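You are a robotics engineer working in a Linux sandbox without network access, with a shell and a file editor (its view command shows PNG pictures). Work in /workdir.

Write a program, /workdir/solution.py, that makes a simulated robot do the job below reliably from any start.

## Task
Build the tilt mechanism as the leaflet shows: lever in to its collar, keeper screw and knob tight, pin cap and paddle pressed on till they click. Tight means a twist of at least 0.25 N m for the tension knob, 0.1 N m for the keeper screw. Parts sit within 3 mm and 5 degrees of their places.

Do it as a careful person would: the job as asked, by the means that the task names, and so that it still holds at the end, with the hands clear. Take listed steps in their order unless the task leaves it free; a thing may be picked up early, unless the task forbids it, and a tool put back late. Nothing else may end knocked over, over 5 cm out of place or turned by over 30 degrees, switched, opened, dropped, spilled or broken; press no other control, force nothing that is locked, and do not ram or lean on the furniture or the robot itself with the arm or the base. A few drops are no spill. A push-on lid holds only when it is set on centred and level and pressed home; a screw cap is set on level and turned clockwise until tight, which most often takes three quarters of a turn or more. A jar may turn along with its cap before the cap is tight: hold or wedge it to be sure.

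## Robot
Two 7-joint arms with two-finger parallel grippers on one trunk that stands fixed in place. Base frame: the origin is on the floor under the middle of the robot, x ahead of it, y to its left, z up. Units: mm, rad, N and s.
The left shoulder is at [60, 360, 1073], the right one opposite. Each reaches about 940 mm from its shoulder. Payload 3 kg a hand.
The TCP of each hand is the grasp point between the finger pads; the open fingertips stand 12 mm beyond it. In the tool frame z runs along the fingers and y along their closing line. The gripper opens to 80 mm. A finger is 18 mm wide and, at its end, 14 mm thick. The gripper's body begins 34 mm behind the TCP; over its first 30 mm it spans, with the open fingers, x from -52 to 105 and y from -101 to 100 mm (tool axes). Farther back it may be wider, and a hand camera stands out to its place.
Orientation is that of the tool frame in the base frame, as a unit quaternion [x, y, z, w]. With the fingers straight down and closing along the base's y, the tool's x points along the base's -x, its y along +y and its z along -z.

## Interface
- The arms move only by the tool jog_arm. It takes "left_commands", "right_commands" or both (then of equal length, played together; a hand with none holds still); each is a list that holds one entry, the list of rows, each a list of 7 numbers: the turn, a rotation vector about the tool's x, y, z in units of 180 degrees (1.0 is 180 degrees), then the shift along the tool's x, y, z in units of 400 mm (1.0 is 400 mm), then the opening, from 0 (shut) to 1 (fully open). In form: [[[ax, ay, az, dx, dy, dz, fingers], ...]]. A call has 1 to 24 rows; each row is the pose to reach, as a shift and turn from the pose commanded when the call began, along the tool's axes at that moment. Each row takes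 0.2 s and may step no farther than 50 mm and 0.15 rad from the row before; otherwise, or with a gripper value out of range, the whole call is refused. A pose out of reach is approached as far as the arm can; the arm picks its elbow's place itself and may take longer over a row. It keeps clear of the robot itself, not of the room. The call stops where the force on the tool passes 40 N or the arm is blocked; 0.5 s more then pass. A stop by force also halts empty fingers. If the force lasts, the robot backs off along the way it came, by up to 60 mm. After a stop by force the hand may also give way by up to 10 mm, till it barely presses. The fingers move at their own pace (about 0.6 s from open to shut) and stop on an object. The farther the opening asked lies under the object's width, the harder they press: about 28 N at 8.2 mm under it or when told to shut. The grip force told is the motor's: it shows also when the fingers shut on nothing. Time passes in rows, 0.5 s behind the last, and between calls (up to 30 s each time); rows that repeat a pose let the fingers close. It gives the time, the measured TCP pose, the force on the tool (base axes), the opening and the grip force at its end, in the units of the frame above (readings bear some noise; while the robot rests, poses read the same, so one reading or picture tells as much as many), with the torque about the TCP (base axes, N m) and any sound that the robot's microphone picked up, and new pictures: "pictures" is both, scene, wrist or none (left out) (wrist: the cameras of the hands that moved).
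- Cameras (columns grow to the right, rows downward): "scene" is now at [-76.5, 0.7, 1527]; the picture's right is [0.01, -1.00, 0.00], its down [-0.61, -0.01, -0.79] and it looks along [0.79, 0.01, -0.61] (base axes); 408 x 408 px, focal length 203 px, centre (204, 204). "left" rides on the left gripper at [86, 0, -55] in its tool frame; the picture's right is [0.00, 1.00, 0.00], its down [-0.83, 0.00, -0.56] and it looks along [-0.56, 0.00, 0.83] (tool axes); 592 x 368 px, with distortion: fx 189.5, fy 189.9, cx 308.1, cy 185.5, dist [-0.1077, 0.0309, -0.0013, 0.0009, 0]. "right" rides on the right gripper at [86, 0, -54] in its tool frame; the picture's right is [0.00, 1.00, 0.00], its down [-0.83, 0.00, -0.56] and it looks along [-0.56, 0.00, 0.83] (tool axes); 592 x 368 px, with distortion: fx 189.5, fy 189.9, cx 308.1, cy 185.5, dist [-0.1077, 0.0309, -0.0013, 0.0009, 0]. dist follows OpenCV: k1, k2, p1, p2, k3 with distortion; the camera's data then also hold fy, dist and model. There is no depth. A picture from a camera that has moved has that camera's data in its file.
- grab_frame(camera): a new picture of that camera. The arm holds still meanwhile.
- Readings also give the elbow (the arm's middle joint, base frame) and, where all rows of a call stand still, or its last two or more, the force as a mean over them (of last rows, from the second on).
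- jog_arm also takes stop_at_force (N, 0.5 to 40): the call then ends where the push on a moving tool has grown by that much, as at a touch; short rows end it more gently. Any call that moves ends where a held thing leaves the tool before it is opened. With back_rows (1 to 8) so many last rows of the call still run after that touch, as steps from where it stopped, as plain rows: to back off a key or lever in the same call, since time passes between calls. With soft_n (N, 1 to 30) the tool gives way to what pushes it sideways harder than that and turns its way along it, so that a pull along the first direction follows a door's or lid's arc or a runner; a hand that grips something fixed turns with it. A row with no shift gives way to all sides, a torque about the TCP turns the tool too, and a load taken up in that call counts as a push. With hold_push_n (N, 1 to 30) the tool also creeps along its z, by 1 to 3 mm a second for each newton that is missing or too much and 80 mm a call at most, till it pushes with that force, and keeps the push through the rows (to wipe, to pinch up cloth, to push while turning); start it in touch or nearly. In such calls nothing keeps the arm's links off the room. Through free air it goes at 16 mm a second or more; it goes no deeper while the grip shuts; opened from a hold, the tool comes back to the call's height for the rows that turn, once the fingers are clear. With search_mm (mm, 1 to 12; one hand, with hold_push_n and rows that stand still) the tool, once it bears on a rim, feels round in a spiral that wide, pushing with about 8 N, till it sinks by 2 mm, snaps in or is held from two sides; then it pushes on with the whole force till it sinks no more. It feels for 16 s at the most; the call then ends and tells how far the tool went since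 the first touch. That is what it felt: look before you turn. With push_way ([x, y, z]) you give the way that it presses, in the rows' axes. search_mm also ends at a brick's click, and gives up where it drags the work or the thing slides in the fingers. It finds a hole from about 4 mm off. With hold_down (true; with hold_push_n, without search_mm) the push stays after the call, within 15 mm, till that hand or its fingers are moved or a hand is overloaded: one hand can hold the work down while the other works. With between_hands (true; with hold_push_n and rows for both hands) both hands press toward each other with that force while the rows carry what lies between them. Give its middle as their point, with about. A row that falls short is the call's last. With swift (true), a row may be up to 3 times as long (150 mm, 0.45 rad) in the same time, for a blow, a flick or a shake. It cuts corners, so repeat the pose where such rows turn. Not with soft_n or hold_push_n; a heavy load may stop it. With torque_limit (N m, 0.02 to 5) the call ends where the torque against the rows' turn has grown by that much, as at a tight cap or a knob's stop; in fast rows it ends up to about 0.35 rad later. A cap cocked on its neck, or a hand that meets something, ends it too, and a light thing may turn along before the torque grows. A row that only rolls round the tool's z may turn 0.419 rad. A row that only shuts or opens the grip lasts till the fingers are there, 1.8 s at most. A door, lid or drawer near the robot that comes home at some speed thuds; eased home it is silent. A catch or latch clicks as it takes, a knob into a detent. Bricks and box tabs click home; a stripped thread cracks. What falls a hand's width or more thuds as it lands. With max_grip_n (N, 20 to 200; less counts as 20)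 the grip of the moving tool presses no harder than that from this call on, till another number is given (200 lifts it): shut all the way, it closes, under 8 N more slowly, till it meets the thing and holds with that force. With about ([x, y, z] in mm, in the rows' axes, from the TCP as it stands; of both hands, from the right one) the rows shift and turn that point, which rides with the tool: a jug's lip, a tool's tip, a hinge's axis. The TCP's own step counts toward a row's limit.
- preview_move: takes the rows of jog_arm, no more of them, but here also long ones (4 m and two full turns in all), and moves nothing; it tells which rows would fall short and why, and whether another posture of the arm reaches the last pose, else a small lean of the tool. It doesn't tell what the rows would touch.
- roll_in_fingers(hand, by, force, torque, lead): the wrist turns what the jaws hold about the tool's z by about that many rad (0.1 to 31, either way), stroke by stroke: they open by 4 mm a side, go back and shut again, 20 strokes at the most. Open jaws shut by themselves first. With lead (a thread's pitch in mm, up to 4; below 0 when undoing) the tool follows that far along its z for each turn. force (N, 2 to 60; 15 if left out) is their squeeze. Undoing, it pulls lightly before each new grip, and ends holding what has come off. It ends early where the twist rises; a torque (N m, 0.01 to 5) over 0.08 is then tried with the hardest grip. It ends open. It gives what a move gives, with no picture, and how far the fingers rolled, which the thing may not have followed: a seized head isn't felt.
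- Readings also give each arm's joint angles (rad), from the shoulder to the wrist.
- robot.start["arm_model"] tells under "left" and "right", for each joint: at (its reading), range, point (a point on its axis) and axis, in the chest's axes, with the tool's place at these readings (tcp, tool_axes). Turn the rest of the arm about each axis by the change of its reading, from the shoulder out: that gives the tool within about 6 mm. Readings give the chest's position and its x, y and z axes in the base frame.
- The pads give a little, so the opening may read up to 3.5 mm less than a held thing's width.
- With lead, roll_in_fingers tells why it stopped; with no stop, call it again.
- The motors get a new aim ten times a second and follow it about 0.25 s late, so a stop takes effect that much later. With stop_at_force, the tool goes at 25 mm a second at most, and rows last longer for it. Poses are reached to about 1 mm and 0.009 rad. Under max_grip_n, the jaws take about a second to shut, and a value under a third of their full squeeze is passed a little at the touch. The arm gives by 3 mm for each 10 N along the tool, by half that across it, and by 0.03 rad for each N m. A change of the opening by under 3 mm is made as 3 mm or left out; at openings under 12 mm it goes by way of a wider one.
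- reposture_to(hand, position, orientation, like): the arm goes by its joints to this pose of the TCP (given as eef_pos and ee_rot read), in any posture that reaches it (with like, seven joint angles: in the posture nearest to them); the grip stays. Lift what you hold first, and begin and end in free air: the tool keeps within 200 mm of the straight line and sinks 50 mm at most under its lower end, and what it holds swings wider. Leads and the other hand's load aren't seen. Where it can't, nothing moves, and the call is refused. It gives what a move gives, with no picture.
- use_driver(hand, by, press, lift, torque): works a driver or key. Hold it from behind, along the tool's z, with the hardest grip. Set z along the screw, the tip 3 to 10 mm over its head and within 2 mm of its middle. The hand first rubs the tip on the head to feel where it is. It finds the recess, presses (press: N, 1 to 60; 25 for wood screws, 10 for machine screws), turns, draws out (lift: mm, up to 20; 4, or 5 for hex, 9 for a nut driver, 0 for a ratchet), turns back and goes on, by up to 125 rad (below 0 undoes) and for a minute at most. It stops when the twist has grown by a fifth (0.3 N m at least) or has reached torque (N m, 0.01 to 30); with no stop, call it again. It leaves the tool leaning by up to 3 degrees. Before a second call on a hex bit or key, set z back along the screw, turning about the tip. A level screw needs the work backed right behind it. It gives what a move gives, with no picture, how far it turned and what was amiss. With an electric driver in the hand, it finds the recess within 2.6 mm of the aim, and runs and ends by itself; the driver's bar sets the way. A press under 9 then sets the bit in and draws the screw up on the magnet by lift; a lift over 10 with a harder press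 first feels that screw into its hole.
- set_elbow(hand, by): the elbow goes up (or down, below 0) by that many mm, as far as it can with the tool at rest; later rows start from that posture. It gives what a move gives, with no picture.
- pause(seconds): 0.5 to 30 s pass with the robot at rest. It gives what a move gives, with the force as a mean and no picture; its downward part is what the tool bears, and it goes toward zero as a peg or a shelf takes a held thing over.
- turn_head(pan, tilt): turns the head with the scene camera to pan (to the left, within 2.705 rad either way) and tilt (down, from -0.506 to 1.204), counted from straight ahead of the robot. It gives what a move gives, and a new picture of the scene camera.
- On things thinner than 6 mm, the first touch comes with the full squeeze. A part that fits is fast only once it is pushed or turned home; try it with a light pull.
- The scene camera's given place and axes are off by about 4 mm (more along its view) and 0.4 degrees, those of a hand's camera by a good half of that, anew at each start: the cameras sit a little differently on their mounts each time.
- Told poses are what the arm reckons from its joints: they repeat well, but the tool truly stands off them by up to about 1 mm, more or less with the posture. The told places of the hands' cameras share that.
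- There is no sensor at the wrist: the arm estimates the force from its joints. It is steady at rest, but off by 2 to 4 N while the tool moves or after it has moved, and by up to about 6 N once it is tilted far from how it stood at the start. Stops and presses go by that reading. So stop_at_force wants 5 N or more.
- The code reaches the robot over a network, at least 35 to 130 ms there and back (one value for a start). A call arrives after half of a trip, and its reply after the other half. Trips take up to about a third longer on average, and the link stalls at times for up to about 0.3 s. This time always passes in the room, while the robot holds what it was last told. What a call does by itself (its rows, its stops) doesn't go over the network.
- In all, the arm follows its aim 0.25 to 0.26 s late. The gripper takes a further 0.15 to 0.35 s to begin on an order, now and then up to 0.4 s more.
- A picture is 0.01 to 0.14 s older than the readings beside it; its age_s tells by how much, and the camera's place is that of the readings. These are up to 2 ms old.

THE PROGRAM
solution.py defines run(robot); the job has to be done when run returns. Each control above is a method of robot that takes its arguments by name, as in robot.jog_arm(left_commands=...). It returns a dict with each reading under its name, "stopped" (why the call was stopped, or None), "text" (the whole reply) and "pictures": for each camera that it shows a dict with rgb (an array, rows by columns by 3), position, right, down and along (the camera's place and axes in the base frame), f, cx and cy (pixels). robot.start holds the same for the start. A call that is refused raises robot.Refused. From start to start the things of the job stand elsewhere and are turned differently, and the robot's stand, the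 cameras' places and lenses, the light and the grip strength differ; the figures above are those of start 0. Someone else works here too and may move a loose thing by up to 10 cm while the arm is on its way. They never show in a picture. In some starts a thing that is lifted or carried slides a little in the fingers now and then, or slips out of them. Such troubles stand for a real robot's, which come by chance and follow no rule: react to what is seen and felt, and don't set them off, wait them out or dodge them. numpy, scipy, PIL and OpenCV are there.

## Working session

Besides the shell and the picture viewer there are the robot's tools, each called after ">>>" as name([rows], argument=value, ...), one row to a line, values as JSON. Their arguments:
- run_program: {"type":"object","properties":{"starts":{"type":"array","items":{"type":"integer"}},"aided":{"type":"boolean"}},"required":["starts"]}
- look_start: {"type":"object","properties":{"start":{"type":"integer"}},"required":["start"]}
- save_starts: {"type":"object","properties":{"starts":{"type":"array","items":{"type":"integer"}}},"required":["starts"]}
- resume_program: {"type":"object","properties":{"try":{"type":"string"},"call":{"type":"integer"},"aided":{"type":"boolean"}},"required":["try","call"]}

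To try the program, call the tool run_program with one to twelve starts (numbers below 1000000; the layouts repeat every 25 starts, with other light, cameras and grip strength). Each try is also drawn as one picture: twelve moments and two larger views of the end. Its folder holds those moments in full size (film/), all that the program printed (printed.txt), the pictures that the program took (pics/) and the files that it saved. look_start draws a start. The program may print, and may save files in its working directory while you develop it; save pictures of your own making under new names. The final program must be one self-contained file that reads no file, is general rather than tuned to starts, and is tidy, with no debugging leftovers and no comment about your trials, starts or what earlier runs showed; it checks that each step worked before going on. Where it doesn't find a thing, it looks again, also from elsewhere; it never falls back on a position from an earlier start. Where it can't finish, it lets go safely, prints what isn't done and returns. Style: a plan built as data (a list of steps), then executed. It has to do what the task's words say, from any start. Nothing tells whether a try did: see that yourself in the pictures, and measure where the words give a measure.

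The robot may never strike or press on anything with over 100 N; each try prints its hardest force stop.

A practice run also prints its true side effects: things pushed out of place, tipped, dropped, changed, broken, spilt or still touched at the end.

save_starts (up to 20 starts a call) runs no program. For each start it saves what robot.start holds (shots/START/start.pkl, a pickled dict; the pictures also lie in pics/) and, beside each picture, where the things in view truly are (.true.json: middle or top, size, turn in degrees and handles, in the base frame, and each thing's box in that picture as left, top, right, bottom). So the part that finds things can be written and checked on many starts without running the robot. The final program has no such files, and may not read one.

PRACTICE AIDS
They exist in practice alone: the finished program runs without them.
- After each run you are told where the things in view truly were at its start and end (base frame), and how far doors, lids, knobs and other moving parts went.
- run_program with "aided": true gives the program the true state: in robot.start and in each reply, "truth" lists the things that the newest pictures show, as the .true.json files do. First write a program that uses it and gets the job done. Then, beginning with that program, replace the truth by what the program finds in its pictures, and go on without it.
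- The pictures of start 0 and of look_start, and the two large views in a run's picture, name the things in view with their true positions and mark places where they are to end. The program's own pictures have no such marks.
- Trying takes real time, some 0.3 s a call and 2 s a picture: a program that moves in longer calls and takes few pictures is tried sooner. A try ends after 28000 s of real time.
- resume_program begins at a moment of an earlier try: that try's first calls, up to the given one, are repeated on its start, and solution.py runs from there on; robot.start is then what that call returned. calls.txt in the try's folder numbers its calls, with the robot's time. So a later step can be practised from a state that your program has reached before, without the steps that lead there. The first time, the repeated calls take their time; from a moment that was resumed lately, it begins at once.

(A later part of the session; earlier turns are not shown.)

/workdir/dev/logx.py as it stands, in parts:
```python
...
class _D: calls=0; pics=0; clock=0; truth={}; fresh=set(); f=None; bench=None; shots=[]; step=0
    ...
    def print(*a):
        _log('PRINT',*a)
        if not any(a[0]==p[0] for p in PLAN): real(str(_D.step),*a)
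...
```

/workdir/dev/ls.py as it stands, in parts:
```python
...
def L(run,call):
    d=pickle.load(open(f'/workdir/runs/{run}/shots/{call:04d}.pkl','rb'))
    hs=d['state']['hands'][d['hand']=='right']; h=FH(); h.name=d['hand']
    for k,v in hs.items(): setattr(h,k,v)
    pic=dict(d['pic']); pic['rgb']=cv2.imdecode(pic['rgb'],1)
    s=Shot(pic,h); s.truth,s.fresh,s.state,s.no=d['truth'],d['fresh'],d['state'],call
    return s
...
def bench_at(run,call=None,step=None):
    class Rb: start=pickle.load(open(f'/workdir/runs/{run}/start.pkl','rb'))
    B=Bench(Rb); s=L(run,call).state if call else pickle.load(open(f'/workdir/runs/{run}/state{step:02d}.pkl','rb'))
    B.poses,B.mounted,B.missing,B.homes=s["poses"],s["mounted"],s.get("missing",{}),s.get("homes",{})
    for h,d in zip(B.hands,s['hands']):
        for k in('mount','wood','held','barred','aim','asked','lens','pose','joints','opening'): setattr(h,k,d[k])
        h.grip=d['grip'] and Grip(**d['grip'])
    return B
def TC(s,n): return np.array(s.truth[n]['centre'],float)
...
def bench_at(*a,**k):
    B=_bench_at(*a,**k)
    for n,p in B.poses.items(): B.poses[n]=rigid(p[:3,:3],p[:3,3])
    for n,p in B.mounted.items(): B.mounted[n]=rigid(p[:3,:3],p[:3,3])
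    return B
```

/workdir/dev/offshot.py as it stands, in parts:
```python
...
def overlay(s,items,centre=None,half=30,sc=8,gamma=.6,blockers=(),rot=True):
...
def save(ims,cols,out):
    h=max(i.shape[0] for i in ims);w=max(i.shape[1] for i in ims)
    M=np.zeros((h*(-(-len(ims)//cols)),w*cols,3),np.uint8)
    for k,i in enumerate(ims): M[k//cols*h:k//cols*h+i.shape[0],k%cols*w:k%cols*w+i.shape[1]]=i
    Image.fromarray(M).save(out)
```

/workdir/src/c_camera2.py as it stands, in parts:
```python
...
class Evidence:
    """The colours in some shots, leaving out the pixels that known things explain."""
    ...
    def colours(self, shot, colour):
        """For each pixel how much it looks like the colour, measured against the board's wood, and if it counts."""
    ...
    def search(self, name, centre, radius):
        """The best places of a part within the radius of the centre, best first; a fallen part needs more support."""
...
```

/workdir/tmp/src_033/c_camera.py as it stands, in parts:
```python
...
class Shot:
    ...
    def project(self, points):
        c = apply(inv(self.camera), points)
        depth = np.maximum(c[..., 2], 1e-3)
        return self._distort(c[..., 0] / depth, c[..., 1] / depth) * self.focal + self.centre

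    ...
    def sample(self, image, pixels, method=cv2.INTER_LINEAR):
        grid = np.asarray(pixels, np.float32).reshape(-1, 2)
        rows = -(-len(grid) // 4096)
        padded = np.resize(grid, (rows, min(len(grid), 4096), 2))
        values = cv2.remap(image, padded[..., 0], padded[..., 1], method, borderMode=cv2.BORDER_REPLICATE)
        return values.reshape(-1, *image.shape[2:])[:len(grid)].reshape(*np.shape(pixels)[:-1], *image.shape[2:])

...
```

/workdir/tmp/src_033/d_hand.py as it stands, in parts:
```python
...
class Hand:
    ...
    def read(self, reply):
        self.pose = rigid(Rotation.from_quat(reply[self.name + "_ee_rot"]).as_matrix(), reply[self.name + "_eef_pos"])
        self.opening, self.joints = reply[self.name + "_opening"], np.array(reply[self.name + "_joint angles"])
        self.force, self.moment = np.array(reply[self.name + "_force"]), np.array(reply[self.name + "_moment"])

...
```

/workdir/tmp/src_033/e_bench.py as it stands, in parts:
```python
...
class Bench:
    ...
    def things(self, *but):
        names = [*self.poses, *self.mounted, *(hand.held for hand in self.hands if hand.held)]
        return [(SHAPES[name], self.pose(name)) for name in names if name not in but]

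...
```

```bash
cd /workdir; export OMP_NUM_THREADS=1; cat > /tmp/d.py <<'E'
exec(open('dev/conf.py').read())
ims=[]
for run,cs in (('033_start3',(204,206)),('033_start10',(277,279)),('033_start12',(250,252)),('033_start15',(270,272))):
    for c in cs:
        s=L(run,c); B=bench_at(run,c); E=Evidence([s],B.board,B.things('cap')); lay=E.colours(s,'orange')
        a=overlay(s,[],TC(s,'cap'),45,2); s.rgb=np.float32(np.dstack([lay[...,0]*lay[...,1]]*3)*255); ims+=[a,overlay(s,[],TC(s,'cap'),45,2,1)]
        px=s.project(TC(s,'cap')[None]); print(run,np.log((s.sample(s.smooth,px)+10)/(s.hand.wood+10)).round(2).tolist())
save(ims,8,'tmp/a.png')
E
python3 /tmp/d.py
```

```text
033_start3 [[-0.15000000596046448, -0.6000000238418579, -0.800000011920929]]
033_start3 [[-0.05000000074505806, -0.5699999928474426, -1.0]]
033_start10 [[0.10000000149011612, -0.3199999928474426, -0.4699999988079071]]
033_start10 [[0.05999999865889549, -0.4099999964237213, -0.7699999809265137]]
033_start12 [[0.1599999964237213, -0.28999999165534973, -0.550000011920929]]
033_start12 [[0.05000000074505806, -0.4300000071525574, -0.800000011920929]]
033_start15 [[0.07999999821186066, -0.44999998807907104, -0.9100000262260437]]
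033_start15 [[0.07000000029802322, -0.41999998688697815, -0.6899999976158142]]
```

View /workdir/tmp/a.png

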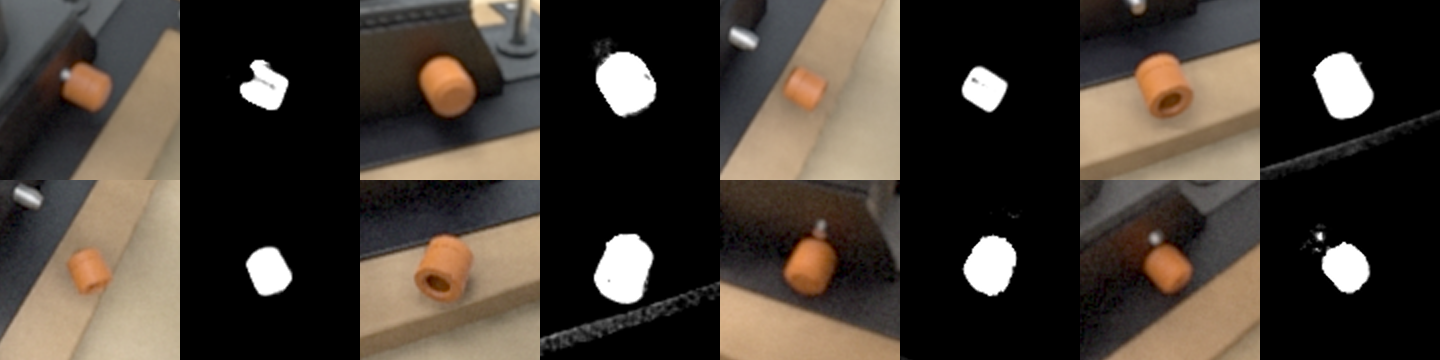

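```bash
cd /workdir; python3 - <<'E'
import glob,re,collections
D=collections.defaultdict(list)
for f in sorted(glob.glob('runs/03[1-3]*/log.txt')):
    for l in open(f):
        m=re.search(r'LOAD (.*?) moved (\[.*?\]) err(\[.*?\])',l)
        if m: D[m[1]].append((f[7:-8].replace('_start','_'),eval(m[2]),eval(m[3])))
import numpy as np
for n,v in D.items():
    e=np.array([x[2] for x in v]); med=np.median(e,0)
    print(n,len(v),'median',med,'|',' '.join('%s mv%.0f e%s'%(r,mv[2],np.round(er-med).astype(int).tolist()) for r,mv,er in v if n!='screwdriver' and (mv[2]<-2 or np.abs(er-med).max()>2.6)).replace(', ',','))
E
```

```text
plate 35 median [0.3 0.1 0.2] | 1_0 mv-4 e[0,0,0] 1_10 mv0 e[0,-1,19] 1_2 mv-4 e[0,0,0] 1_4 mv-4 e[0,-1,0] 1_5 mv-6 e[2,0,-1] 1_8 mv-0 e[-11,2,1] 2_12 mv-3 e[0,0,0] 2_17 mv-5 e[0,0,0] 2_18 mv-4 e[0,0,0] 2_2 mv-4 e[0,1,0] 2_4 mv-4 e[1,0,1] 2_5 mv-6 e[2,1,-1] 3_10 mv-6 e[0,0,0] 3_12 mv-4 e[0,0,-1] 3_14 mv-3 e[0,-1,0] 3_18 mv-4 e[-1,0,0] 3_3 mv-4 e[0,0,0] 3_4 mv-4 e[1,0,0]
stop 45 median [ 0.4 -0.5  0. ] | 3_4 mv-3 e[3,1,-3]
housing 37 median [ 0.1 -0.3  0.5] | 1_1 mv-0 e[-2,-13,11] 1_1 mv0 e[0,-11,11]
pin 32 median [-0.15  0.3   0.25] | 2_4 mv0 e[1,-9,0]
cap 36 median [-0.3  -0.35 -0.7 ] | 3_15 mv-3 e[0,0,-3]
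spring 22 median [ 0.3 -0.3 -0.3] | 2_13 mv0 e[-1,3,-1]
sleeve 35 median [0.5 0.3 0. ] | 3_11 mv0 e[3,-1,-3]
washer 22 median [ 0.35 -0.05  0.5 ] | 3_14 mv-0 e[-3,1,-7]
knob 29 median [0.  0.3 0. ] | 
lever 29 median [-0.3  0.4  0.2] | 1_9 mv0 e[0,-3,0] 2_15 mv-0 e[3,0,-6] 2_15 mv-0 e[-1,-2,-9] 2_15 mv-0 e[3,0,-7] 2_15 mv-0 e[-1,-2,-8] 2_15 mv-0 e[3,-2,-6] 2_15 mv-0 e[0,-1,-8]
keeper 23 median [-0.5  0.3  0.5] | 1_0 mv0 e[1,-3,1] 1_9 mv-1 e[0,-3,0] 2_18 mv-1 e[-1,-3,4] 2_18 mv-3 e[-2,1,1] 3_14 mv-3 e[0,0,-1]
screw 38 median [-0.45 -0.05  0.1 ] | 1_10 mv0 e[2,5,1] 1_4 mv0 e[2,0,4] 2_19 mv0 e[4,1,-1] 2_19 mv-3 e[0,0,-6] 2_19 mv0 e[3,0,-1] 2_19 mv-3 e[0,0,-6] 2_4 mv0 e[1,1,3] 3_18 mv-0 e[-2,1,-4]
screwdriver 59 median [ 1.   1.1 -2. ] | 
paddle 13 median [0.1 1.  0. ] | 
gas lift 13 median [ 0.4 -0.4 -0.6] | 
```

```bash
cd /workdir && rm -f tmp/cfg.json && wc -l src/*.py && cat src/h_steps.py
```

```text
   244 src/a_geometry.py
   123 src/b_models.py
   151 src/b_parts.py
   184 src/c_camera.py
   228 src/c_camera2.py
   218 src/d_hand.py
   184 src/e_bench.py
   227 src/f_sight.py
   267 src/g_moves.py
   444 src/h_steps.py
  2270 total


# ---------------------------------------------------------------- the steps

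KNOB_LEAD = 1.5
NUDGES = [np.zeros(3)] * 2 + [apply(turn(Z, degrees), (size, 0, 0)) for size, degrees in
                              ((1, 0), (1, 180), (1, 90), (1, 270), (2, 45), (2, 225), (2, 135), (2, 315), (2.5, 180), (2.5, 0))]
# The screwdriver's pose as it passes from hand to hand, and the left hand's grips from behind.
# The two hands close crosswise, so that each one's pads true up what the other's leave free.
MEETING = frame((0, 4, 3), (680, -130, 920))
FROM_BEHIND, FROM_ASIDE = grips(180, 29.2, (0,), (90, 270)), PARTS[DRIVER].grips[:2]
# Where the left hand holds against the push of the right one.
BACKINGS = {"cap": SEATS["pin"] @ shift(0, 0, 91.5), "paddle": frame(Y, (LEVER_HOLE[0], 33, 36))}


def clear_ground(bench, poses):
    """Moves aside what stands where the plate is to come."""
    for name in movable(bench):
        if min(gap(SHAPES["plate"], pose, apply(bench.pose(name), SHAPES[name].cloud)) for pose in poses) < 9:
            set_aside(bench, name)


def hold_board(bench, hand):
    """Presses the board down with the shut fingers; the push lasts till the hand is moved."""
    spots = apply(bench.board, list(itertools.product((-150, -110, -70, -30), hand.side * np.arange(260, 440, 35), [17])))
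    ways = [[shift(spot + up * Z) @ turn(Z, roll) @ DOWN for up in (0, 70)] for spot in spots for roll in (0, 45, -45, 90, -90)]
    best, _ = bench.rate(hand, ways, 0, bench.cloud(hand), tight=6)
    if best is None:
        raise Trouble("there is no room to hold the board")
    bench.travel(hand, ways[best][1], 0)
    hand.feel(shift(0, 0, -8) @ ways[best][0], step=3)
    hand.rows([hand.aim] * 6, hold_push_n=20, hold_down=True)


def draw_plate(bench):
    """Hooks the shut fingers behind the nearer cheek and draws the plate toward the robot."""
    plate = bench.poses["plate"]
    toward = -np.sign(plate[0, 1]) * plate[:3, 1]
    pull = toward * np.clip(plate[0, 3] - 790, 30, 90)
    clear_ground(bench, [shift(share * pull) @ plate for share in (0.5, 1)])
    hooks = [shift(10 * toward) @ plate @ shift(-5, 0, 52) @ turn(Z, 90 * np.sign(plate[0, 1])) @ turn(Y, pitch) @ DOWN
             for pitch in (-15, -22, -29)]
    rated = [(*bench.rate(hand, [[hook, shift(0, 0, 40) @ hook] for hook in hooks], 0, bench.points()), hand) for hand in bench.hands]
    best, _, hand = min(rated, key=lambda r: r[1])
    if best is None:
        raise Trouble("the plate is out of reach")
    bench.park(hand)
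    hold_board(bench, hand.other)
    bench.travel(hand, shift(0, 0, 40) @ hooks[best], 0)
    if not hand.feel(hooks[best], step=4):
        hand.feel(shift(pull + 10 * toward + 14 * Z) @ hooks[best], force=36, step=5)
    hand.feel(shift(-6 * toward) @ hand.aim, shift(0, 0, 40) @ hand.aim, force=15, step=5)
    hand.other.line(shift(0, 0, 30) @ hand.other.aim, step=6)


def bring_plate(bench):
    work = bench.board @ WORK
    clear_ground(bench, [work])
    if "plate" not in bench.poses:
        locate(bench, "plate")
    if apart(bench.poses["plate"], work) > 6:
        if not direct_move(bench, "plate", on_floor(work), bench.hands, movable(bench)):
            draw_plate(bench)
            withdraw(bench)
            survey(bench)  # the board may have slid along
        hand = fetch(bench, "plate", on_floor(work)).hand
        set_down(bench, hand, on_floor(work))
    sight_plate(bench, bench.left)
    if apart(bench.poses["plate"], work) > 10:
        raise Trouble("the plate is not at the place for the work")


def bring(bench, name):
    """Fetches a part and holds it before its seat; returns the turn that it has there."""
    hand = bench.hand_for(name)
    if bench.watcher is not hand:
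        sight_plate(bench, hand)
    fetch(bench, name, in_seat(bench, name))
    return approach(bench, hand, in_seat(bench, name))


def take_aim(bench, hand):
    """Measures the load and, where enough of it shows, the plate in one picture."""
    shot = hand.look()
    shot.blockers.append((hand.other.shape(), hand.other.pose))
    if hand.held != DRIVER:
        check_load(bench, hand, shot)
    found = fit_plate(bench, bench.poses["plate"], [shot], 1.5, (4, 3, 2, 1.5))
    if found.support > 0.3 and found.count > 100:
        bench.poses["plate"] = found.pose


def insert(bench, hand, spin):
    """Slides the load into its seat by feel; where it bears on something, tries a little to the sides."""
    name, part = hand.held, PARTS[hand.held]
    take_aim(bench, hand)
    seat, way = bench.seat(name), np.array(part.way, float)
    at = lambda point: seat @ shift(point) @ spin @ hand.grip.pose
    hand.feel(at(way[0]))
    depth = way[0, 2]
    for count, nudge in enumerate(NUDGES):
        ahead = [(*way[np.abs(way[:, 2] - depth).argmin(), :2], depth), *way[way[:, 2] < depth], way[-1] - 3 * Z]
        hand.feel(*(at(point + nudge * part.stray) for point in ahead), force=part.push if count else 6, step=part.pace)
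        if not hand.bears(hand.grip):
            raise Trouble(f"the {name} has left the fingers")
        depth = (inv(seat) @ bench.pose(name))[2, 3]
        if depth - way[-1, 2] <= part.home:
            bench.mounted[name] = inv(bench.poses["plate"]) @ seat @ shift(way[-1])
            return
        hand.line(shift(4 * seat[:3, 2]) @ hand.aim, step=4)
        depth += 4
    hand.feel(shift((way[0, 2] - depth) * seat[:3, 2]) @ hand.aim, force=20, step=4)
    raise Trouble(f"the {name} does not go in")


def mount(bench, name):
    hand = bench.hand_for(name)
    if name not in bench.mounted:
        insert(bench, hand, bring(bench, name))
        let_go(hand)
    check_seat(bench, hand, name)


def set_screw(bench, name):
    mount(bench, name)
    check_seat(bench, bench.right, "keeper")


def touch(bench, hand, spot):
    """Sets the shut fingertips against a spot whose z points out of it; returns the force read before the touch."""
    pitches = [(pitch, spin) for pitch in (-28, -40, -55, 40, 55) for spin in range(0, 360, 15)]
    tips = [turn(Z, spin) @ turn(Y, pitch) @ DOWN @ shift(9.2 * np.sign(pitch), 0, -12.4) for pitch, spin in pitches]
    ways = [[spot @ shift(0, 0, out) @ tip for out in (4, 10, 20)] for tip in tips]
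    best, _ = bench.rate(hand, ways, 0, bench.cloud(hand), [abs(pitch) / 15 for pitch, _ in pitches], 0)
    if best is None:
        raise Trouble(f"the {hand.name} hand has no room to press")
    bench.travel(hand, ways[best][-1], 0)
    hand.feel(ways[best][0], step=4)
    idle = hand.force
    if not hand.feel(spot @ shift(0, 0, -8) @ tips[best], force=5, step=1):
        raise Trouble(f"the {hand.name} hand felt nothing to press on")
    return idle


def clicked(bench):
    return any("snap" in sound or "click" in sound for hand in bench.hands for sound in hand.sounds)


def squeeze(bench, idles):
    """Presses with both hands across the plate, equally hard and harder step by step, till it clicks; then eases off."""
    left, right = bench.hands
    ways, starts = [-hand.side * bench.poses["plate"][:3, 1] for hand in bench.hands], [hand.aim for hand in bench.hands]
    for force in (8, 14, 20, 25, 29, 33, 36, 42, 50):
        goals = [shift(way * np.clip((force + (hand.force - idle) @ way) / 2.4, 0, 6)) @ hand.aim
                 for hand, way, idle in zip(bench.hands, ways, idles)]
        reply = left.rows([blend(left.aim, goals[0], 0.5), goals[0]], partner=[blend(right.aim, goals[1], 0.5), goals[1]])
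        if clicked(bench) or reply["stopped"]:
            break
    eased = [[blend(hand.aim, shift(-12 * way) @ start, share) for share in np.linspace(0, 1, 9)[1:]]
             for hand, way, start in zip(bench.hands, ways, starts)]
    left.rows(eased[0], partner=eased[1])


def press_on(bench, name):
    """The right hand pushes a part on till it clicks, while the left one holds against it."""
    left, right = bench.hands
    if name == "paddle" and name not in bench.mounted:
        bench.mounted["lever"] = check_seat(bench, right, "lever")
    spin = None if name in bench.mounted else bring(bench, name)
    if spin is not None:
        left.sounds, right.sounds = [], []
    if not clicked(bench):
        idle = touch(bench, left, bench.poses["plate"] @ BACKINGS[name])
        if spin is not None:
            insert(bench, right, spin)
            let_go(right)
            if seated(bench, name, [right.look()]) is None:
                left.feel(shift(15 * bench.poses["plate"][:3, 1]) @ left.aim, force=15, step=5)
                check_seat(bench, right, name)
                idle = touch(bench, left, bench.poses["plate"] @ BACKINGS[name])
        if not clicked(bench):
            squeeze(bench, (idle, touch(bench, right, bench.pose(name) @ shift(0, 0, SHAPES[name].size[2] + 2))))
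        left.feel(shift(15 * bench.poses["plate"][:3, 1]) @ left.aim, force=15, step=5)
    check_seat(bench, right, name)
    if not clicked(bench):
        raise Trouble(f"the {name} has not clicked")


def screw_on_knob(bench):
    """Sets the knob on the stud and turns it till it is down and tight."""
    hand = bench.left
    if "knob" in bench.mounted:
        grip, place = PARTS["knob"].grips[0], on_floor(bench.pose("knob"))
        cost, pose = access(bench, hand, "knob", grip, place, bench.cloud(hand, "knob"))
        if cost == np.inf:
            raise Trouble("there is no room to turn the knob")
        bench.travel(hand, shift(0, 0, 50) @ pose @ grip.pose, grip.width + 12)
        hand.feel(pose @ grip.pose, step=4)
    else:
        insert(bench, hand, bring(bench, "knob"))
        grip, hand.held, hand.grip = hand.grip, None, None
    to_go, tight = (bench.mounted["knob"] - SEATS["knob"])[2, 3], False
    for _ in range(8):
        reply = hand.work("roll_in_fingers", by=20, force=30, torque=0.4, lead=KNOB_LEAD)
        to_go, tight = to_go - reply["fingers rolled"] * KNOB_LEAD / (2 * np.pi), "twist" in (reply["stopped"] or "")
        if reply["stopped"] or to_go < -5:
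            break
    if tight and to_go > 3.5:  # it has jammed on the way down
        hand.work("roll_in_fingers", by=-3, force=30, torque=1, lead=-KNOB_LEAD)
    bench.mounted["knob"] = SEATS["knob"] @ shift(0, 0, 0 if tight and to_go < 3.5 else np.clip(to_go, 5, 10))
    hand.asked = 0
    hand.fingers(grip.width + 10)
    hand.feel(shift(0, 0, 45) @ hand.aim, force=12, step=5)
    if not (tight and to_go < 3.5):
        raise Trouble("the knob is not down and tight")
    check_seat(bench, hand, "knob")


def hand_over(bench, giver, choices):
    """Passes the screwdriver to the other hand, which takes it in one of the given grips."""
    taker = giver.other
    bench.park(taker)
    bench.travel(giver, MEETING @ giver.grip.pose)
    shots = [giver.look()]
    check_load(bench, giver, shots[0])
    ways = [[bench.pose(DRIVER) @ grip.pose @ shift(0, 0, -out) for out in (0, 25, 55)] for grip in choices]
    best, _ = bench.rate(taker, ways, 46, bench.cloud(taker), [grip.cost for grip in choices])
    if best is None:
        raise Trouble("there is no room to pass the screwdriver")
    bench.travel(taker, ways[best][-1], 46)
    shots.append(taker.look())
    shots[1].blockers.append((giver.shape(), giver.pose))
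    pose = fit(SHAPES[DRIVER], bench.pose(DRIVER), shots, (1.5, 1.5, 1.5, 1, 1, 1)).pose
    for roll in (0, 7.5, -7.5, 15, -15, 0):  # the opening tells when the pads lie on the flats of the handle
        grip = replace(choices[best], pose=turn(Z, roll) @ choices[best].pose)
        taker.fingers(46)
        if not taker.feel(pose @ grip.pose, force=8, step=5):
            taker.fingers(0)
        if not grip.width + 0.6 < taker.opening < 38:
            break
    if not taker.bears(grip):
        taker.fingers(46)
        taker.feel(ways[best][-1], force=15, step=5)
        raise Trouble(f"the {taker.name} hand did not get hold of the screwdriver")
    taker.held, taker.move, taker.grip = DRIVER, replace(giver.move, grip=grip), grip
    giver.grip = replace(giver.grip, width=38)
    let_go(giver)
    giver.line(giver.aim @ shift(0, 0, -50), step=15)
    bench.park(giver)


def sight_tip(hand):
    """Measures where the screwdriver's tip is: how far out by a touch on the board below, and how far aside by sight."""
    touched, length = hand.feel(shift(0, 0, -70) @ hand.aim, force=5), hand.pose[2, 3] - BOARD
    hand.line(shift(0, 0, 45) @ hand.aim, step=10)
    tip = find_tip(hand.look(), length) if touched and hand.bears(hand.grip) else None
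    if tip is not None:
        hand.grip = replace(hand.grip, pose=shift(-hand.move.grip.pose[:3, 3]) @ hand.move.grip.pose @ swing(tip, Z) @ shift(-tip))
    return tip


def true_up(bench, hand):
    """Finds the screwdriver's tip; if it points far aside, stands it on the board and brings the hand over it."""
    spots = apply(bench.board, list(itertools.product(range(-70, 1, 10), range(100, 390, 10), [0])))
    spot = spots[cKDTree(bench.points(DRIVER)[:, :2]).query(spots[:, :2])[0].argmax()]
    bench.park(hand.other)
    approach(bench, hand, Place(shift(spot), np.outer((20, 25), Z), 0))
    tip = sight_tip(hand)
    for _ in range(2):
        if tip is not None and norm(tip[:2] / (7, 4)) > 1:
            hand.line(shift(0, 0, -35) @ hand.aim, step=10)
            hand.feel(shift(0, 0, -25) @ hand.aim, force=5)
            hand.line(hand.aim @ shift(tip[0], tip[1], 2), step=1.5)
            hand.line(shift(0, 0, 12) @ hand.aim, step=4)
            tip = sight_tip(hand)
    return tip is not None and norm(tip[:2]) < 12


def lay_driver(bench, hand):
    """For a screwdriver that has slid down in the left hand: stands its tip on the board, leans it over and lets go."""
    spot = apply(bench.board, (-65, 220, 0))
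    hand.grip = replace(hand.grip, pose=shift(0, 0, 216 - hand.grip.pose[2, 3]) @ hand.grip.pose, width=45)
    bench.park(hand.other)
    bench.travel(hand, shift(spot + 245 * Z) @ turn(Z, 90) @ DOWN)
    hand.feel(shift(0, 0, -90) @ hand.aim, force=5, step=3)
    hand.feel(*(about(shift(0, 0, 2) @ hand.aim, spot, turn(X, -degrees)) for degrees in range(5, 71, 5)), force=12, step=5)
    bench.poses[DRIVER] = shift(spot + 102 * Y) @ turn(Z, 90) @ resting(DRIVER, *PARTS[DRIVER].rests[0])
    let_go(hand)


def pick_driver(bench):
    """Ends with the screwdriver in the right hand; where that cannot get at it, the left one passes it over."""
    if fetch(bench, DRIVER, on_floor(MEETING)).hand is bench.left:
        hand_over(bench, bench.left, FROM_ASIDE)


def take_driver(bench):
    """Ends with the screwdriver held from behind by the left hand."""
    if bench.left.held != DRIVER:
        pick_driver(bench)
        lay = bench.right.move.source
        flats = inv(lay) @ frame(lay[:3, 2], lay[:3, 3])
        hand_over(bench, bench.right, [replace(grip, pose=flats @ grip.pose) for grip in FROM_BEHIND])
    if not true_up(bench, bench.left):
        if bench.left.bears(bench.left.grip):
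            return_driver(bench)
        raise Trouble("the screwdriver does not sit straight in the left hand")


def drive_screw(bench):
    """Turns the keeper screw in till it is down and tight."""
    take_driver(bench)
    hand, length = bench.left, SHAPES["screw"].size[2]
    head = lambda: bench.seat("screw") @ shift(0, 0, PARTS["screw"].way[-1][2] + length)
    approach(bench, hand, Place(head(), np.outer((6, 25), Z), 0))
    hand.line(about(hand.aim, bench.pose(DRIVER)[:3, 3], swing(hand.aim[:3, 2], -Z)))
    for height in (10, 4):
        take_aim(bench, hand)
        if hand.feel(shift((head() - bench.pose(DRIVER))[:3, 3] + height * Z) @ hand.aim, step=3):
            hand.line(shift(0, 0, 5) @ hand.aim, step=3)
    stopped = None if hand.bears(hand.grip) else "the screwdriver has slid in the fingers"
    for _ in range(7):
        stopped = stopped or hand.work("use_driver", by=60, press=10, lift=4, torque=0.3)["stopped"]
    hand.feel(shift(0, 0, -10) @ hand.aim, force=5, step=1)
    proud = (inv(bench.seat("screw")) @ bench.pose(DRIVER))[2, 3] - length + 1
    hand.line(shift(0, 0, 30) @ hand.aim, step=3)
    if "twist" not in (stopped or "") or abs(proud) > 3:
        raise Trouble(f"the keeper screw is not down and tight ({stopped})")
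    bench.mounted["screw"], bench.screw_tight = SEATS["screw"], True


def return_driver(bench):
    home = bench.homes.get(DRIVER)
    if home is None:
        return
    if bench.left.held == DRIVER:
        hand_over(bench, bench.left, FROM_ASIDE)
    else:
        pick_driver(bench)
    set_down(bench, bench.right, on_floor(home))
    locate(bench, DRIVER)
    if apart(bench.poses[DRIVER] @ turn(Z, -heading(inv(home) @ bench.poses[DRIVER])), home) > 20:
        raise Trouble("the screwdriver is not back in its place")
    del bench.homes[DRIVER]


def withdraw(bench):
    for hand in bench.hands:
        bench.park(hand)


# ---------------------------------------------------------------- the plan

PLAN = [
    ("find the parts", survey),
    ("bring the plate within reach of both hands", bring_plate),
    ("calibrate the hand cameras on the plate", calibrate_cameras),
    ("set the rubber stop on its peg", mount, "stop"),
    ("lower the housing between the cheeks", mount, "housing"),
    ("push the pivot pin through", mount, "pin"),
    ("press the pin cap on", press_on, "cap"),
    ("set the spring over the stud", mount, "spring"),
    ("set the sleeve over the spring", mount, "sleeve"),
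    ("lay the washer on the spring", mount, "washer"),
    ("screw the tension knob on tight", screw_on_knob),
    ("push the lever in to its collar", mount, "lever"),
    ("set the keeper over the lever", mount, "keeper"),
    ("set the keeper screw in its hole", set_screw, "screw"),
    ("tighten the keeper screw", drive_screw),
    ("put the screwdriver back", return_driver),
    ("press the paddle on", press_on, "paddle"),
    ("stand the gas lift in the socket", mount, "gas lift"),
    ("take the hands away", withdraw),
]
TRIES = 5


def put_down(bench, hand):
    """Sets the load down where it came from, or else on a free spot."""
    name, cloud = hand.held, bench.cloud(hand)
    known = {"plate": [bench.board @ WORK], DRIVER: [bench.homes.get(DRIVER)]}.get(name, []) + [hand.move.source]
    free = (pose for spot in free_spots(bench, name) for pose in free_poses(bench, name, spot, PARTS[name].rests))
    for place in map(on_floor, itertools.chain(known, free)):
        if access(bench, hand, name, hand.move.grip, place, cloud)[0] < np.inf:
            return set_down(bench, hand, place)
    raise Trouble(f"there is no place to set the {name} down")


def recover(bench):
    """After a trouble: notes what the hands have lost and sets down what they hold, except a screwdriver ready for use."""
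    bench.watcher = None
    for hand in bench.hands:
        name = hand.held
        ready = name == DRIVER and hand.move.grip.pose[2, 2] < -0.99
        if hand.drift > 1.7 and name != "plate":
            bench.unwind(hand)
        if name and not hand.pinches():
            toppled = shift(bench.middle(name)) @ resting(name, *LYING)
            bench.poses[name] = grounded(name, toppled if ready else bench.pose(name), BOARD)
            hand.held = hand.grip = None
        elif name and not ready:
            put_down(bench, hand)
        elif name and not hand.bears(hand.grip):
            lay_driver(bench, hand)


def resume(bench, action):
    """Gets ready to try a step again; the keeper and its screw may have been upset as long as they are loose."""
    recover(bench)
    if action not in (drive_screw, return_driver) and bench.left.held:
        return_driver(bench)
    for name in ("keeper", "screw"):
        if name in bench.mounted and not bench.screw_tight:
            check_seat(bench, bench.right, name)


def attempt(bench, action, *arguments):
    try:
        action(bench, *arguments)
        return True
    except Trouble as trouble:
        print(f"  trouble: {trouble}")
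        return False


def give_up(bench, steps):
    for action in (recover, return_driver, withdraw):
        if "board" in bench.poses:
            any(attempt(bench, action) for _ in range(2))
    print("Not done: " + "; ".join(title for title, *_ in steps))


def run(robot):
    bench, index, failures, went_well = Bench(robot), 0, [0] * len(PLAN), True
    while index < len(PLAN):
        title, action, *part = PLAN[index]
        print(title)
        went_well = (went_well or attempt(bench, resume, action)) and attempt(bench, action, *part)
        failures[index] += not went_well
        if failures[index] == TRIES:
            return give_up(bench, PLAN[index:])
        undone = [i for i, (_, _, *part) in enumerate(PLAN[:index]) if part and part[0] not in bench.mounted]
        index = min(undone + [index + went_well])
    print("The tilt mechanism is built.")
```

```bash
cd /workdir && cat src/f_sight.py
```

```text
# ---------------------------------------------------------------- looking

def view(bench, hand, points, distance, earlier=(), *unhidden, steep=False):
    """A picture of the points from a free side on which little hides them, and on which no earlier one was taken."""
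    bench.park(hand.other)
    target, points = (points.min(0) + points.max(0)) / 2, points[::len(points) // 40 + 1]
    blockers = [(shape, inv(pose)) for shape, pose in bench.things(*unhidden)]
    tools, costs = [], []
    for azimuth, tilt, farther in itertools.product(range(-120, 121, 20), (0, -11, -22, 12), (1, 1.17, 1.35)):
        tool = turn(Z, azimuth) @ turn(Y, tilt) @ DOWN
        camera = tool @ hand.lens
        eye = target - unit(camera[:3, 2] - 0.45 * steep * camera[:3, 1]) * distance * farther
        hidden = np.any([shape.hides(apply(back, points), apply(back, eye), 0) for shape, back in blockers], 0)
        repeats = sum(ramp(angle(camera[:3, 2], shot.camera[:3, 2]), 35, 15) for shot in earlier)
        tools.append(shift(eye - camera[:3, 3]) @ tool)
        costs.append(8 * hidden.mean() + 5 * repeats + abs(tilt) / 30 + 3 * (farther - 1) + apart(tools[-1], hand.aim) / 200)
    best, _ = bench.rate(hand, [[tool] for tool in tools], 80, bench.cloud(hand), costs, 15)
    if best is None:
        raise Trouble(f"the {hand.name} hand has no place to look from")
    bench.travel(hand, tools[best], 80)
    return hand.look()


def views(bench, hand, name, pose, count, earlier=()):
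    """Pictures of a part from several sides; the loose screw shows best from close above."""
    shots, steep = list(earlier), name == "screw" and name not in bench.mounted
    distance = 105 if steep else 125 + 0.45 * SHAPES[name].size.max()
    for _ in range(count):
        shots.append(view(bench, hand, apply(pose, SHAPES[name].cloud), distance, shots, name, steep=steep))
    return shots


def looker(bench, name, point):
    """The hand to look at a point with: the part's own, unless the point lies well on the other side."""
    hand = bench.hand_for(name)
    return hand if (point[1] - bench.board[1, 3]) * hand.side > -120 else hand.other


def levelled(bench, name, pose):
    """The pose set flat on the board or the table, if it is nearly so."""
    axis, middle = pose[:3, 2], apply(pose, SHAPES[name].middle)
    for slope, _ in PARTS[name].rests:
        level = unit(axis * (1, 1, 0) + 1e-6 * X) * np.cos(np.radians(slope)) + Z * np.sin(np.radians(slope))
        flat = about(pose, middle, swing(axis, level))
        for height in (BOARD, TABLE):
            if angle(axis, level) < 6 and abs(grounded(name, flat, height) - flat)[2, 3] < 2.5:
                return grounded(name, flat, height)
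    return pose


def either_way(name, pose):
    return [pose, pose @ shift(0, 0, SHAPES[name].size[2]) @ turn(X, 180)]


def collar_end(shots, pose):
    """The loose lever's pose, turned round if its shiny collar breaks the dark rod at the other end."""
    def contrast(end):
        tones = np.array([shot.sample(shot.tone, shot.project(apply(end, along(*range(63, 89))) + 5 * Z)) for shot in shots])
        return np.abs(tones[:, 7:-7] - (tones[:, :-14] + tones[:, 14:]) / 2).max(1).sum()

    return max(either_way("lever", pose), key=contrast)


def open_end(bench, shots, pose):
    """The loose cap's pose, turned over if its hole shows at the other end."""
    ends = either_way("cap", pose)
    facing = lambda shot, i: unit(ends[i][:3, 3] - shot.camera[:3, 3]) @ ends[i][:3, 2]
    while True:
        shot, i = max(itertools.product(shots, (0, 1)), key=lambda pair: facing(*pair))
        if facing(shot, i) > 0.45 or len(shots) > 4:
            return ends[i if find_ring(shot, ends[i], 6, 2)[0] > 0.3 else 1 - i]
        shots = views(bench, shot.hand, "cap", pose, 1, shots)


def confirm(bench, name, pose):
    """Looks closely at where a loose part is thought to be, and notes its pose if it is there."""
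    middle = apply(pose, SHAPES[name].middle)
    hand = looker(bench, name, middle)
    shots = views(bench, hand, name, pose, 3 if name == "screw" else 2)
    evidence = Evidence(shots, bench.board, bench.things(name))
    fits = [evidence.examine(name, pose)]
    if fits[0].support < 0.4:
        fits += evidence.search(name, middle, 20 + 0.6 * SHAPES[name].size.max())
    found = max(fits, key=lambda f: f.support)
    if 0.08 < found.support < 0.36 and name not in ("screw", "plate"):
        loose = evidence.loosen(name, found.pose)
        if loose.support > max(found.support, 0.18):  # one more view decides
            shots = views(bench, hand, name, loose.pose, 1, shots)
            evidence = Evidence(shots, bench.board, bench.things(name))
            found = max(evidence.examine(name, found.pose), evidence.loosen(name, loose.pose), key=lambda f: f.support)
    if found.support > 0.21:
        pose = open_end(bench, shots, found.pose) if name == "cap" else found.pose
        bench.poses[name] = levelled(bench, name, collar_end(shots, pose) if name == "lever" else pose)
        bench.missing.pop(name, None)
        bench.rivals.pop(name, None)
    return name in bench.poses


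def locate(bench, name):
    """Makes sure where a loose part lies: looks where it was last seen, then around there, then all over the table."""
    if name in bench.poses:
        bench.missing[name] = bench.poses.pop(name)
    last = bench.missing.get(name)
    if last is not None and any(confirm(bench, name, pose) for pose in [last, *bench.rivals.get(name, ())]):
        return
    start = apply(bench.board, (0, 400 * bench.hand_for(name).side, 0)) if last is None else apply(last, SHAPES[name].middle)
    centres = sorted(apply(bench.board, list(itertools.product((-120, 70), range(-450, 631, 180), [0]))), key=lambda c: norm(c - start))
    patch = np.array(list(itertools.product((-60, 0, 60), (-60, 0, 60), [5])))
    for centre in [start * (1, 1, 0) + BOARD * Z] + centres:
        shots = []
        for _ in range(2):
            shots.append(view(bench, looker(bench, name, centre), centre + patch, 200, shots))
        fits = Evidence(shots, bench.board, bench.things()).search(name, centre, 120 + SHAPES[name].size.max() / 2)
        for found in distinct(name, fits)[:2]:
            if found.support > 0.2 and confirm(bench, name, found.pose):
                return
    raise Trouble(f"the {name} is not to be found")


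def distinct(name, fits):
    """The fits that are not at the place of a better one."""
    middles = [apply(found.pose, SHAPES[name].middle) for found in fits]
    return [found for i, found in enumerate(fits) if all(norm(middles[i] - other) > 20 for other in middles[:i])]


def fit_plate(bench, pose, shots, slack, reaches):
    """Fits the plate, with what is on it, near the pose."""
    blockers = bench.things("plate", *bench.mounted) + [(SHAPES[name], pose @ seat) for name, seat in bench.mounted.items()]
    found = fit(SHAPES["plate"], pose, shots, (slack, slack, 1, 0, 0, slack / 2), reaches, blockers, pose)
    found.pose = grounded("plate", found.pose, BOARD)
    return found


def sight_plate(bench, hand, shots=()):
    """Measures the plate anew; if it is not where it was, looks for it around there."""
    plate = bench.poses["plate"]
    shots = list(shots) or views(bench, hand, "plate", plate, 1)
    found = fit_plate(bench, plate, shots, 2, (4, 3, 2, 1.5))
    if found.support < 0.3:
        shots = views(bench, hand, "plate", plate, 2, shots)
        evidence = Evidence(shots, bench.board, bench.things("plate", *bench.mounted))
        poses = [plate] + [found.pose for found in evidence.search("plate", plate[:3, 3], 260)]
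        found = max((fit_plate(bench, pose, shots, 6, (8, 6, 4, 3, 2, 1.5)) for pose in poses), key=lambda f: f.support)
        if found.support < 0.22:
            raise Trouble("the plate is not to be found")
    bench.poses["plate"], bench.watcher = found.pose, hand


def check_load(bench, hand, shot):
    """Measures how the part lies in the fingers."""
    name = hand.held
    pose, blockers = bench.pose(name), bench.things(name)
    if name == "screw":
        contrast, centre = find_ring(shot, pose @ shift(0, 0, 14.6), 3.6, 5.2)
        pose = pose @ shift(centre * (contrast > 0 and norm(centre) < 2.6 and not hand.grip.rough))
    elif name == DRIVER:
        pose = fit(SHAPES[name], pose, [shot], (1, 0.3, 1.5, 0.3, 0.3, 0.1), (6, 4, 3, 2, 1.5), blockers, hand.pose).pose
    else:  # it may have slid down between the pads
        down = unit(hand.pose[:3, 1] * hand.pose[2, 1] - Z)
        fits = [fit(SHAPES[name], shift(slid * down) @ pose, [shot], (1, 0.1, 0.5, 0.2, 0.4, 0.2), blockers=blockers, axes=hand.pose)
                for slid in (0, 3, 6, 9)]
        pose = fits[np.argmax([max(fits[0].support, 0.19), *(np.array([f.support for f in fits[1:]]) * (0.86, 0.76, 0.68))])].pose
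    hand.grip = replace(hand.grip, pose=inv(pose) @ hand.pose)


def seated(bench, name, shots):
    """The pose of a part if the shots show it where it was put on the plate, else None."""
    put = bench.pose(name)
    if name == "screw":  # it shows best by filling the dark hole in the keeper
        hole = bench.poses["plate"] @ shift(*SCREW_HOLE, 59.5)
        return put if max(find_ring(shot, hole, 5.5, 1.8)[0] for shot in shots) < 0.55 else None
    found = fit(SHAPES[name], put, shots, (2, 2, 2, 2, 2, 2), (5, 4, 3, 2, 1.5), bench.things(name))
    off = norm(apply(found.pose, SHAPES[name].middle) - bench.middle(name))
    return found.pose if found.support > PARTS[name].plain and off < 3.5 and angle(found.pose[:3, 2], put[:3, 2]) < 9 else None


def check_seat(bench, hand, name):
    """Looks whether a part is where it was put on the plate, and returns its pose there; if not, it counts as loose."""
    shots = []
    for count in (1 + (name == "cap"), 1, 1):  # from one side, a cap that has fallen right down looks seated
        shots = views(bench, hand, name, bench.pose(name), count, shots)
        sight_plate(bench, hand, shots)
        pose = seated(bench, name, shots)
        if pose is not None:
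            return inv(bench.poses["plate"]) @ pose
    bench.poses[name] = bench.pose(name)
    del bench.mounted[name]
    raise Trouble(f"the {name} is not in its seat")


def survey(bench):
    """Looks over the table with both hands, and finds the board and the parts."""
    shots = []
    for hand, places in ((bench.left, ((630, 170), (740, 200), (750, 440), (630, 460))),
                         (bench.right, ((630, -70), (740, -100), (750, -340), (630, -360)))):
        hand.fingers(80)
        own = [hand.look()]
        for x, y in places:
            hand.line(shift(x, y, 925) @ turn(Y, 12 * (x > 700)) @ DOWN)
            own.append(hand.look())
        hand.line(parked(hand))
        find_pads(hand, own[:3])
        calibrate(hand, own)
        shots += own
    board = find_board(shots)
    if board.support < 0.15:
        raise Trouble("the parts board is not to be found")
    bench.poses = {"board": board.pose, "surroundings": board.pose}
    ground = apply(board.pose, list(itertools.product(range(-160, 161, 10), range(-430, 431, 10), [0])))
    for hand in bench.hands:
        colours = [shot.sample(shot.smooth, shot.project(ground[shot.sees(ground)])) for shot in shots if shot.hand is hand]
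        hand.wood = np.median(np.vstack(colours), 0)
    for least, name in itertools.product((0.33, 0.15), PARTS):
        if name not in bench.poses:
            found, *others = distinct(name, Evidence(shots, bench.board, bench.things()).search(name, bench.board[:3, 3], 999))
            if found.support > least:
                bench.poses[name] = levelled(bench, name, found.pose)
                bench.rivals[name] = [other.pose for other in others[:3] if other.support > 0.75 * found.support]


def calibrate_cameras(bench):
    for hand in bench.hands[::-1]:
        shots = views(bench, hand, "plate", bench.poses["plate"], 4)
        sight_plate(bench, hand, shots)
        bench.poses["plate"] = grounded("plate", calibrate(hand, shots, bench.poses["plate"]), BOARD)
```

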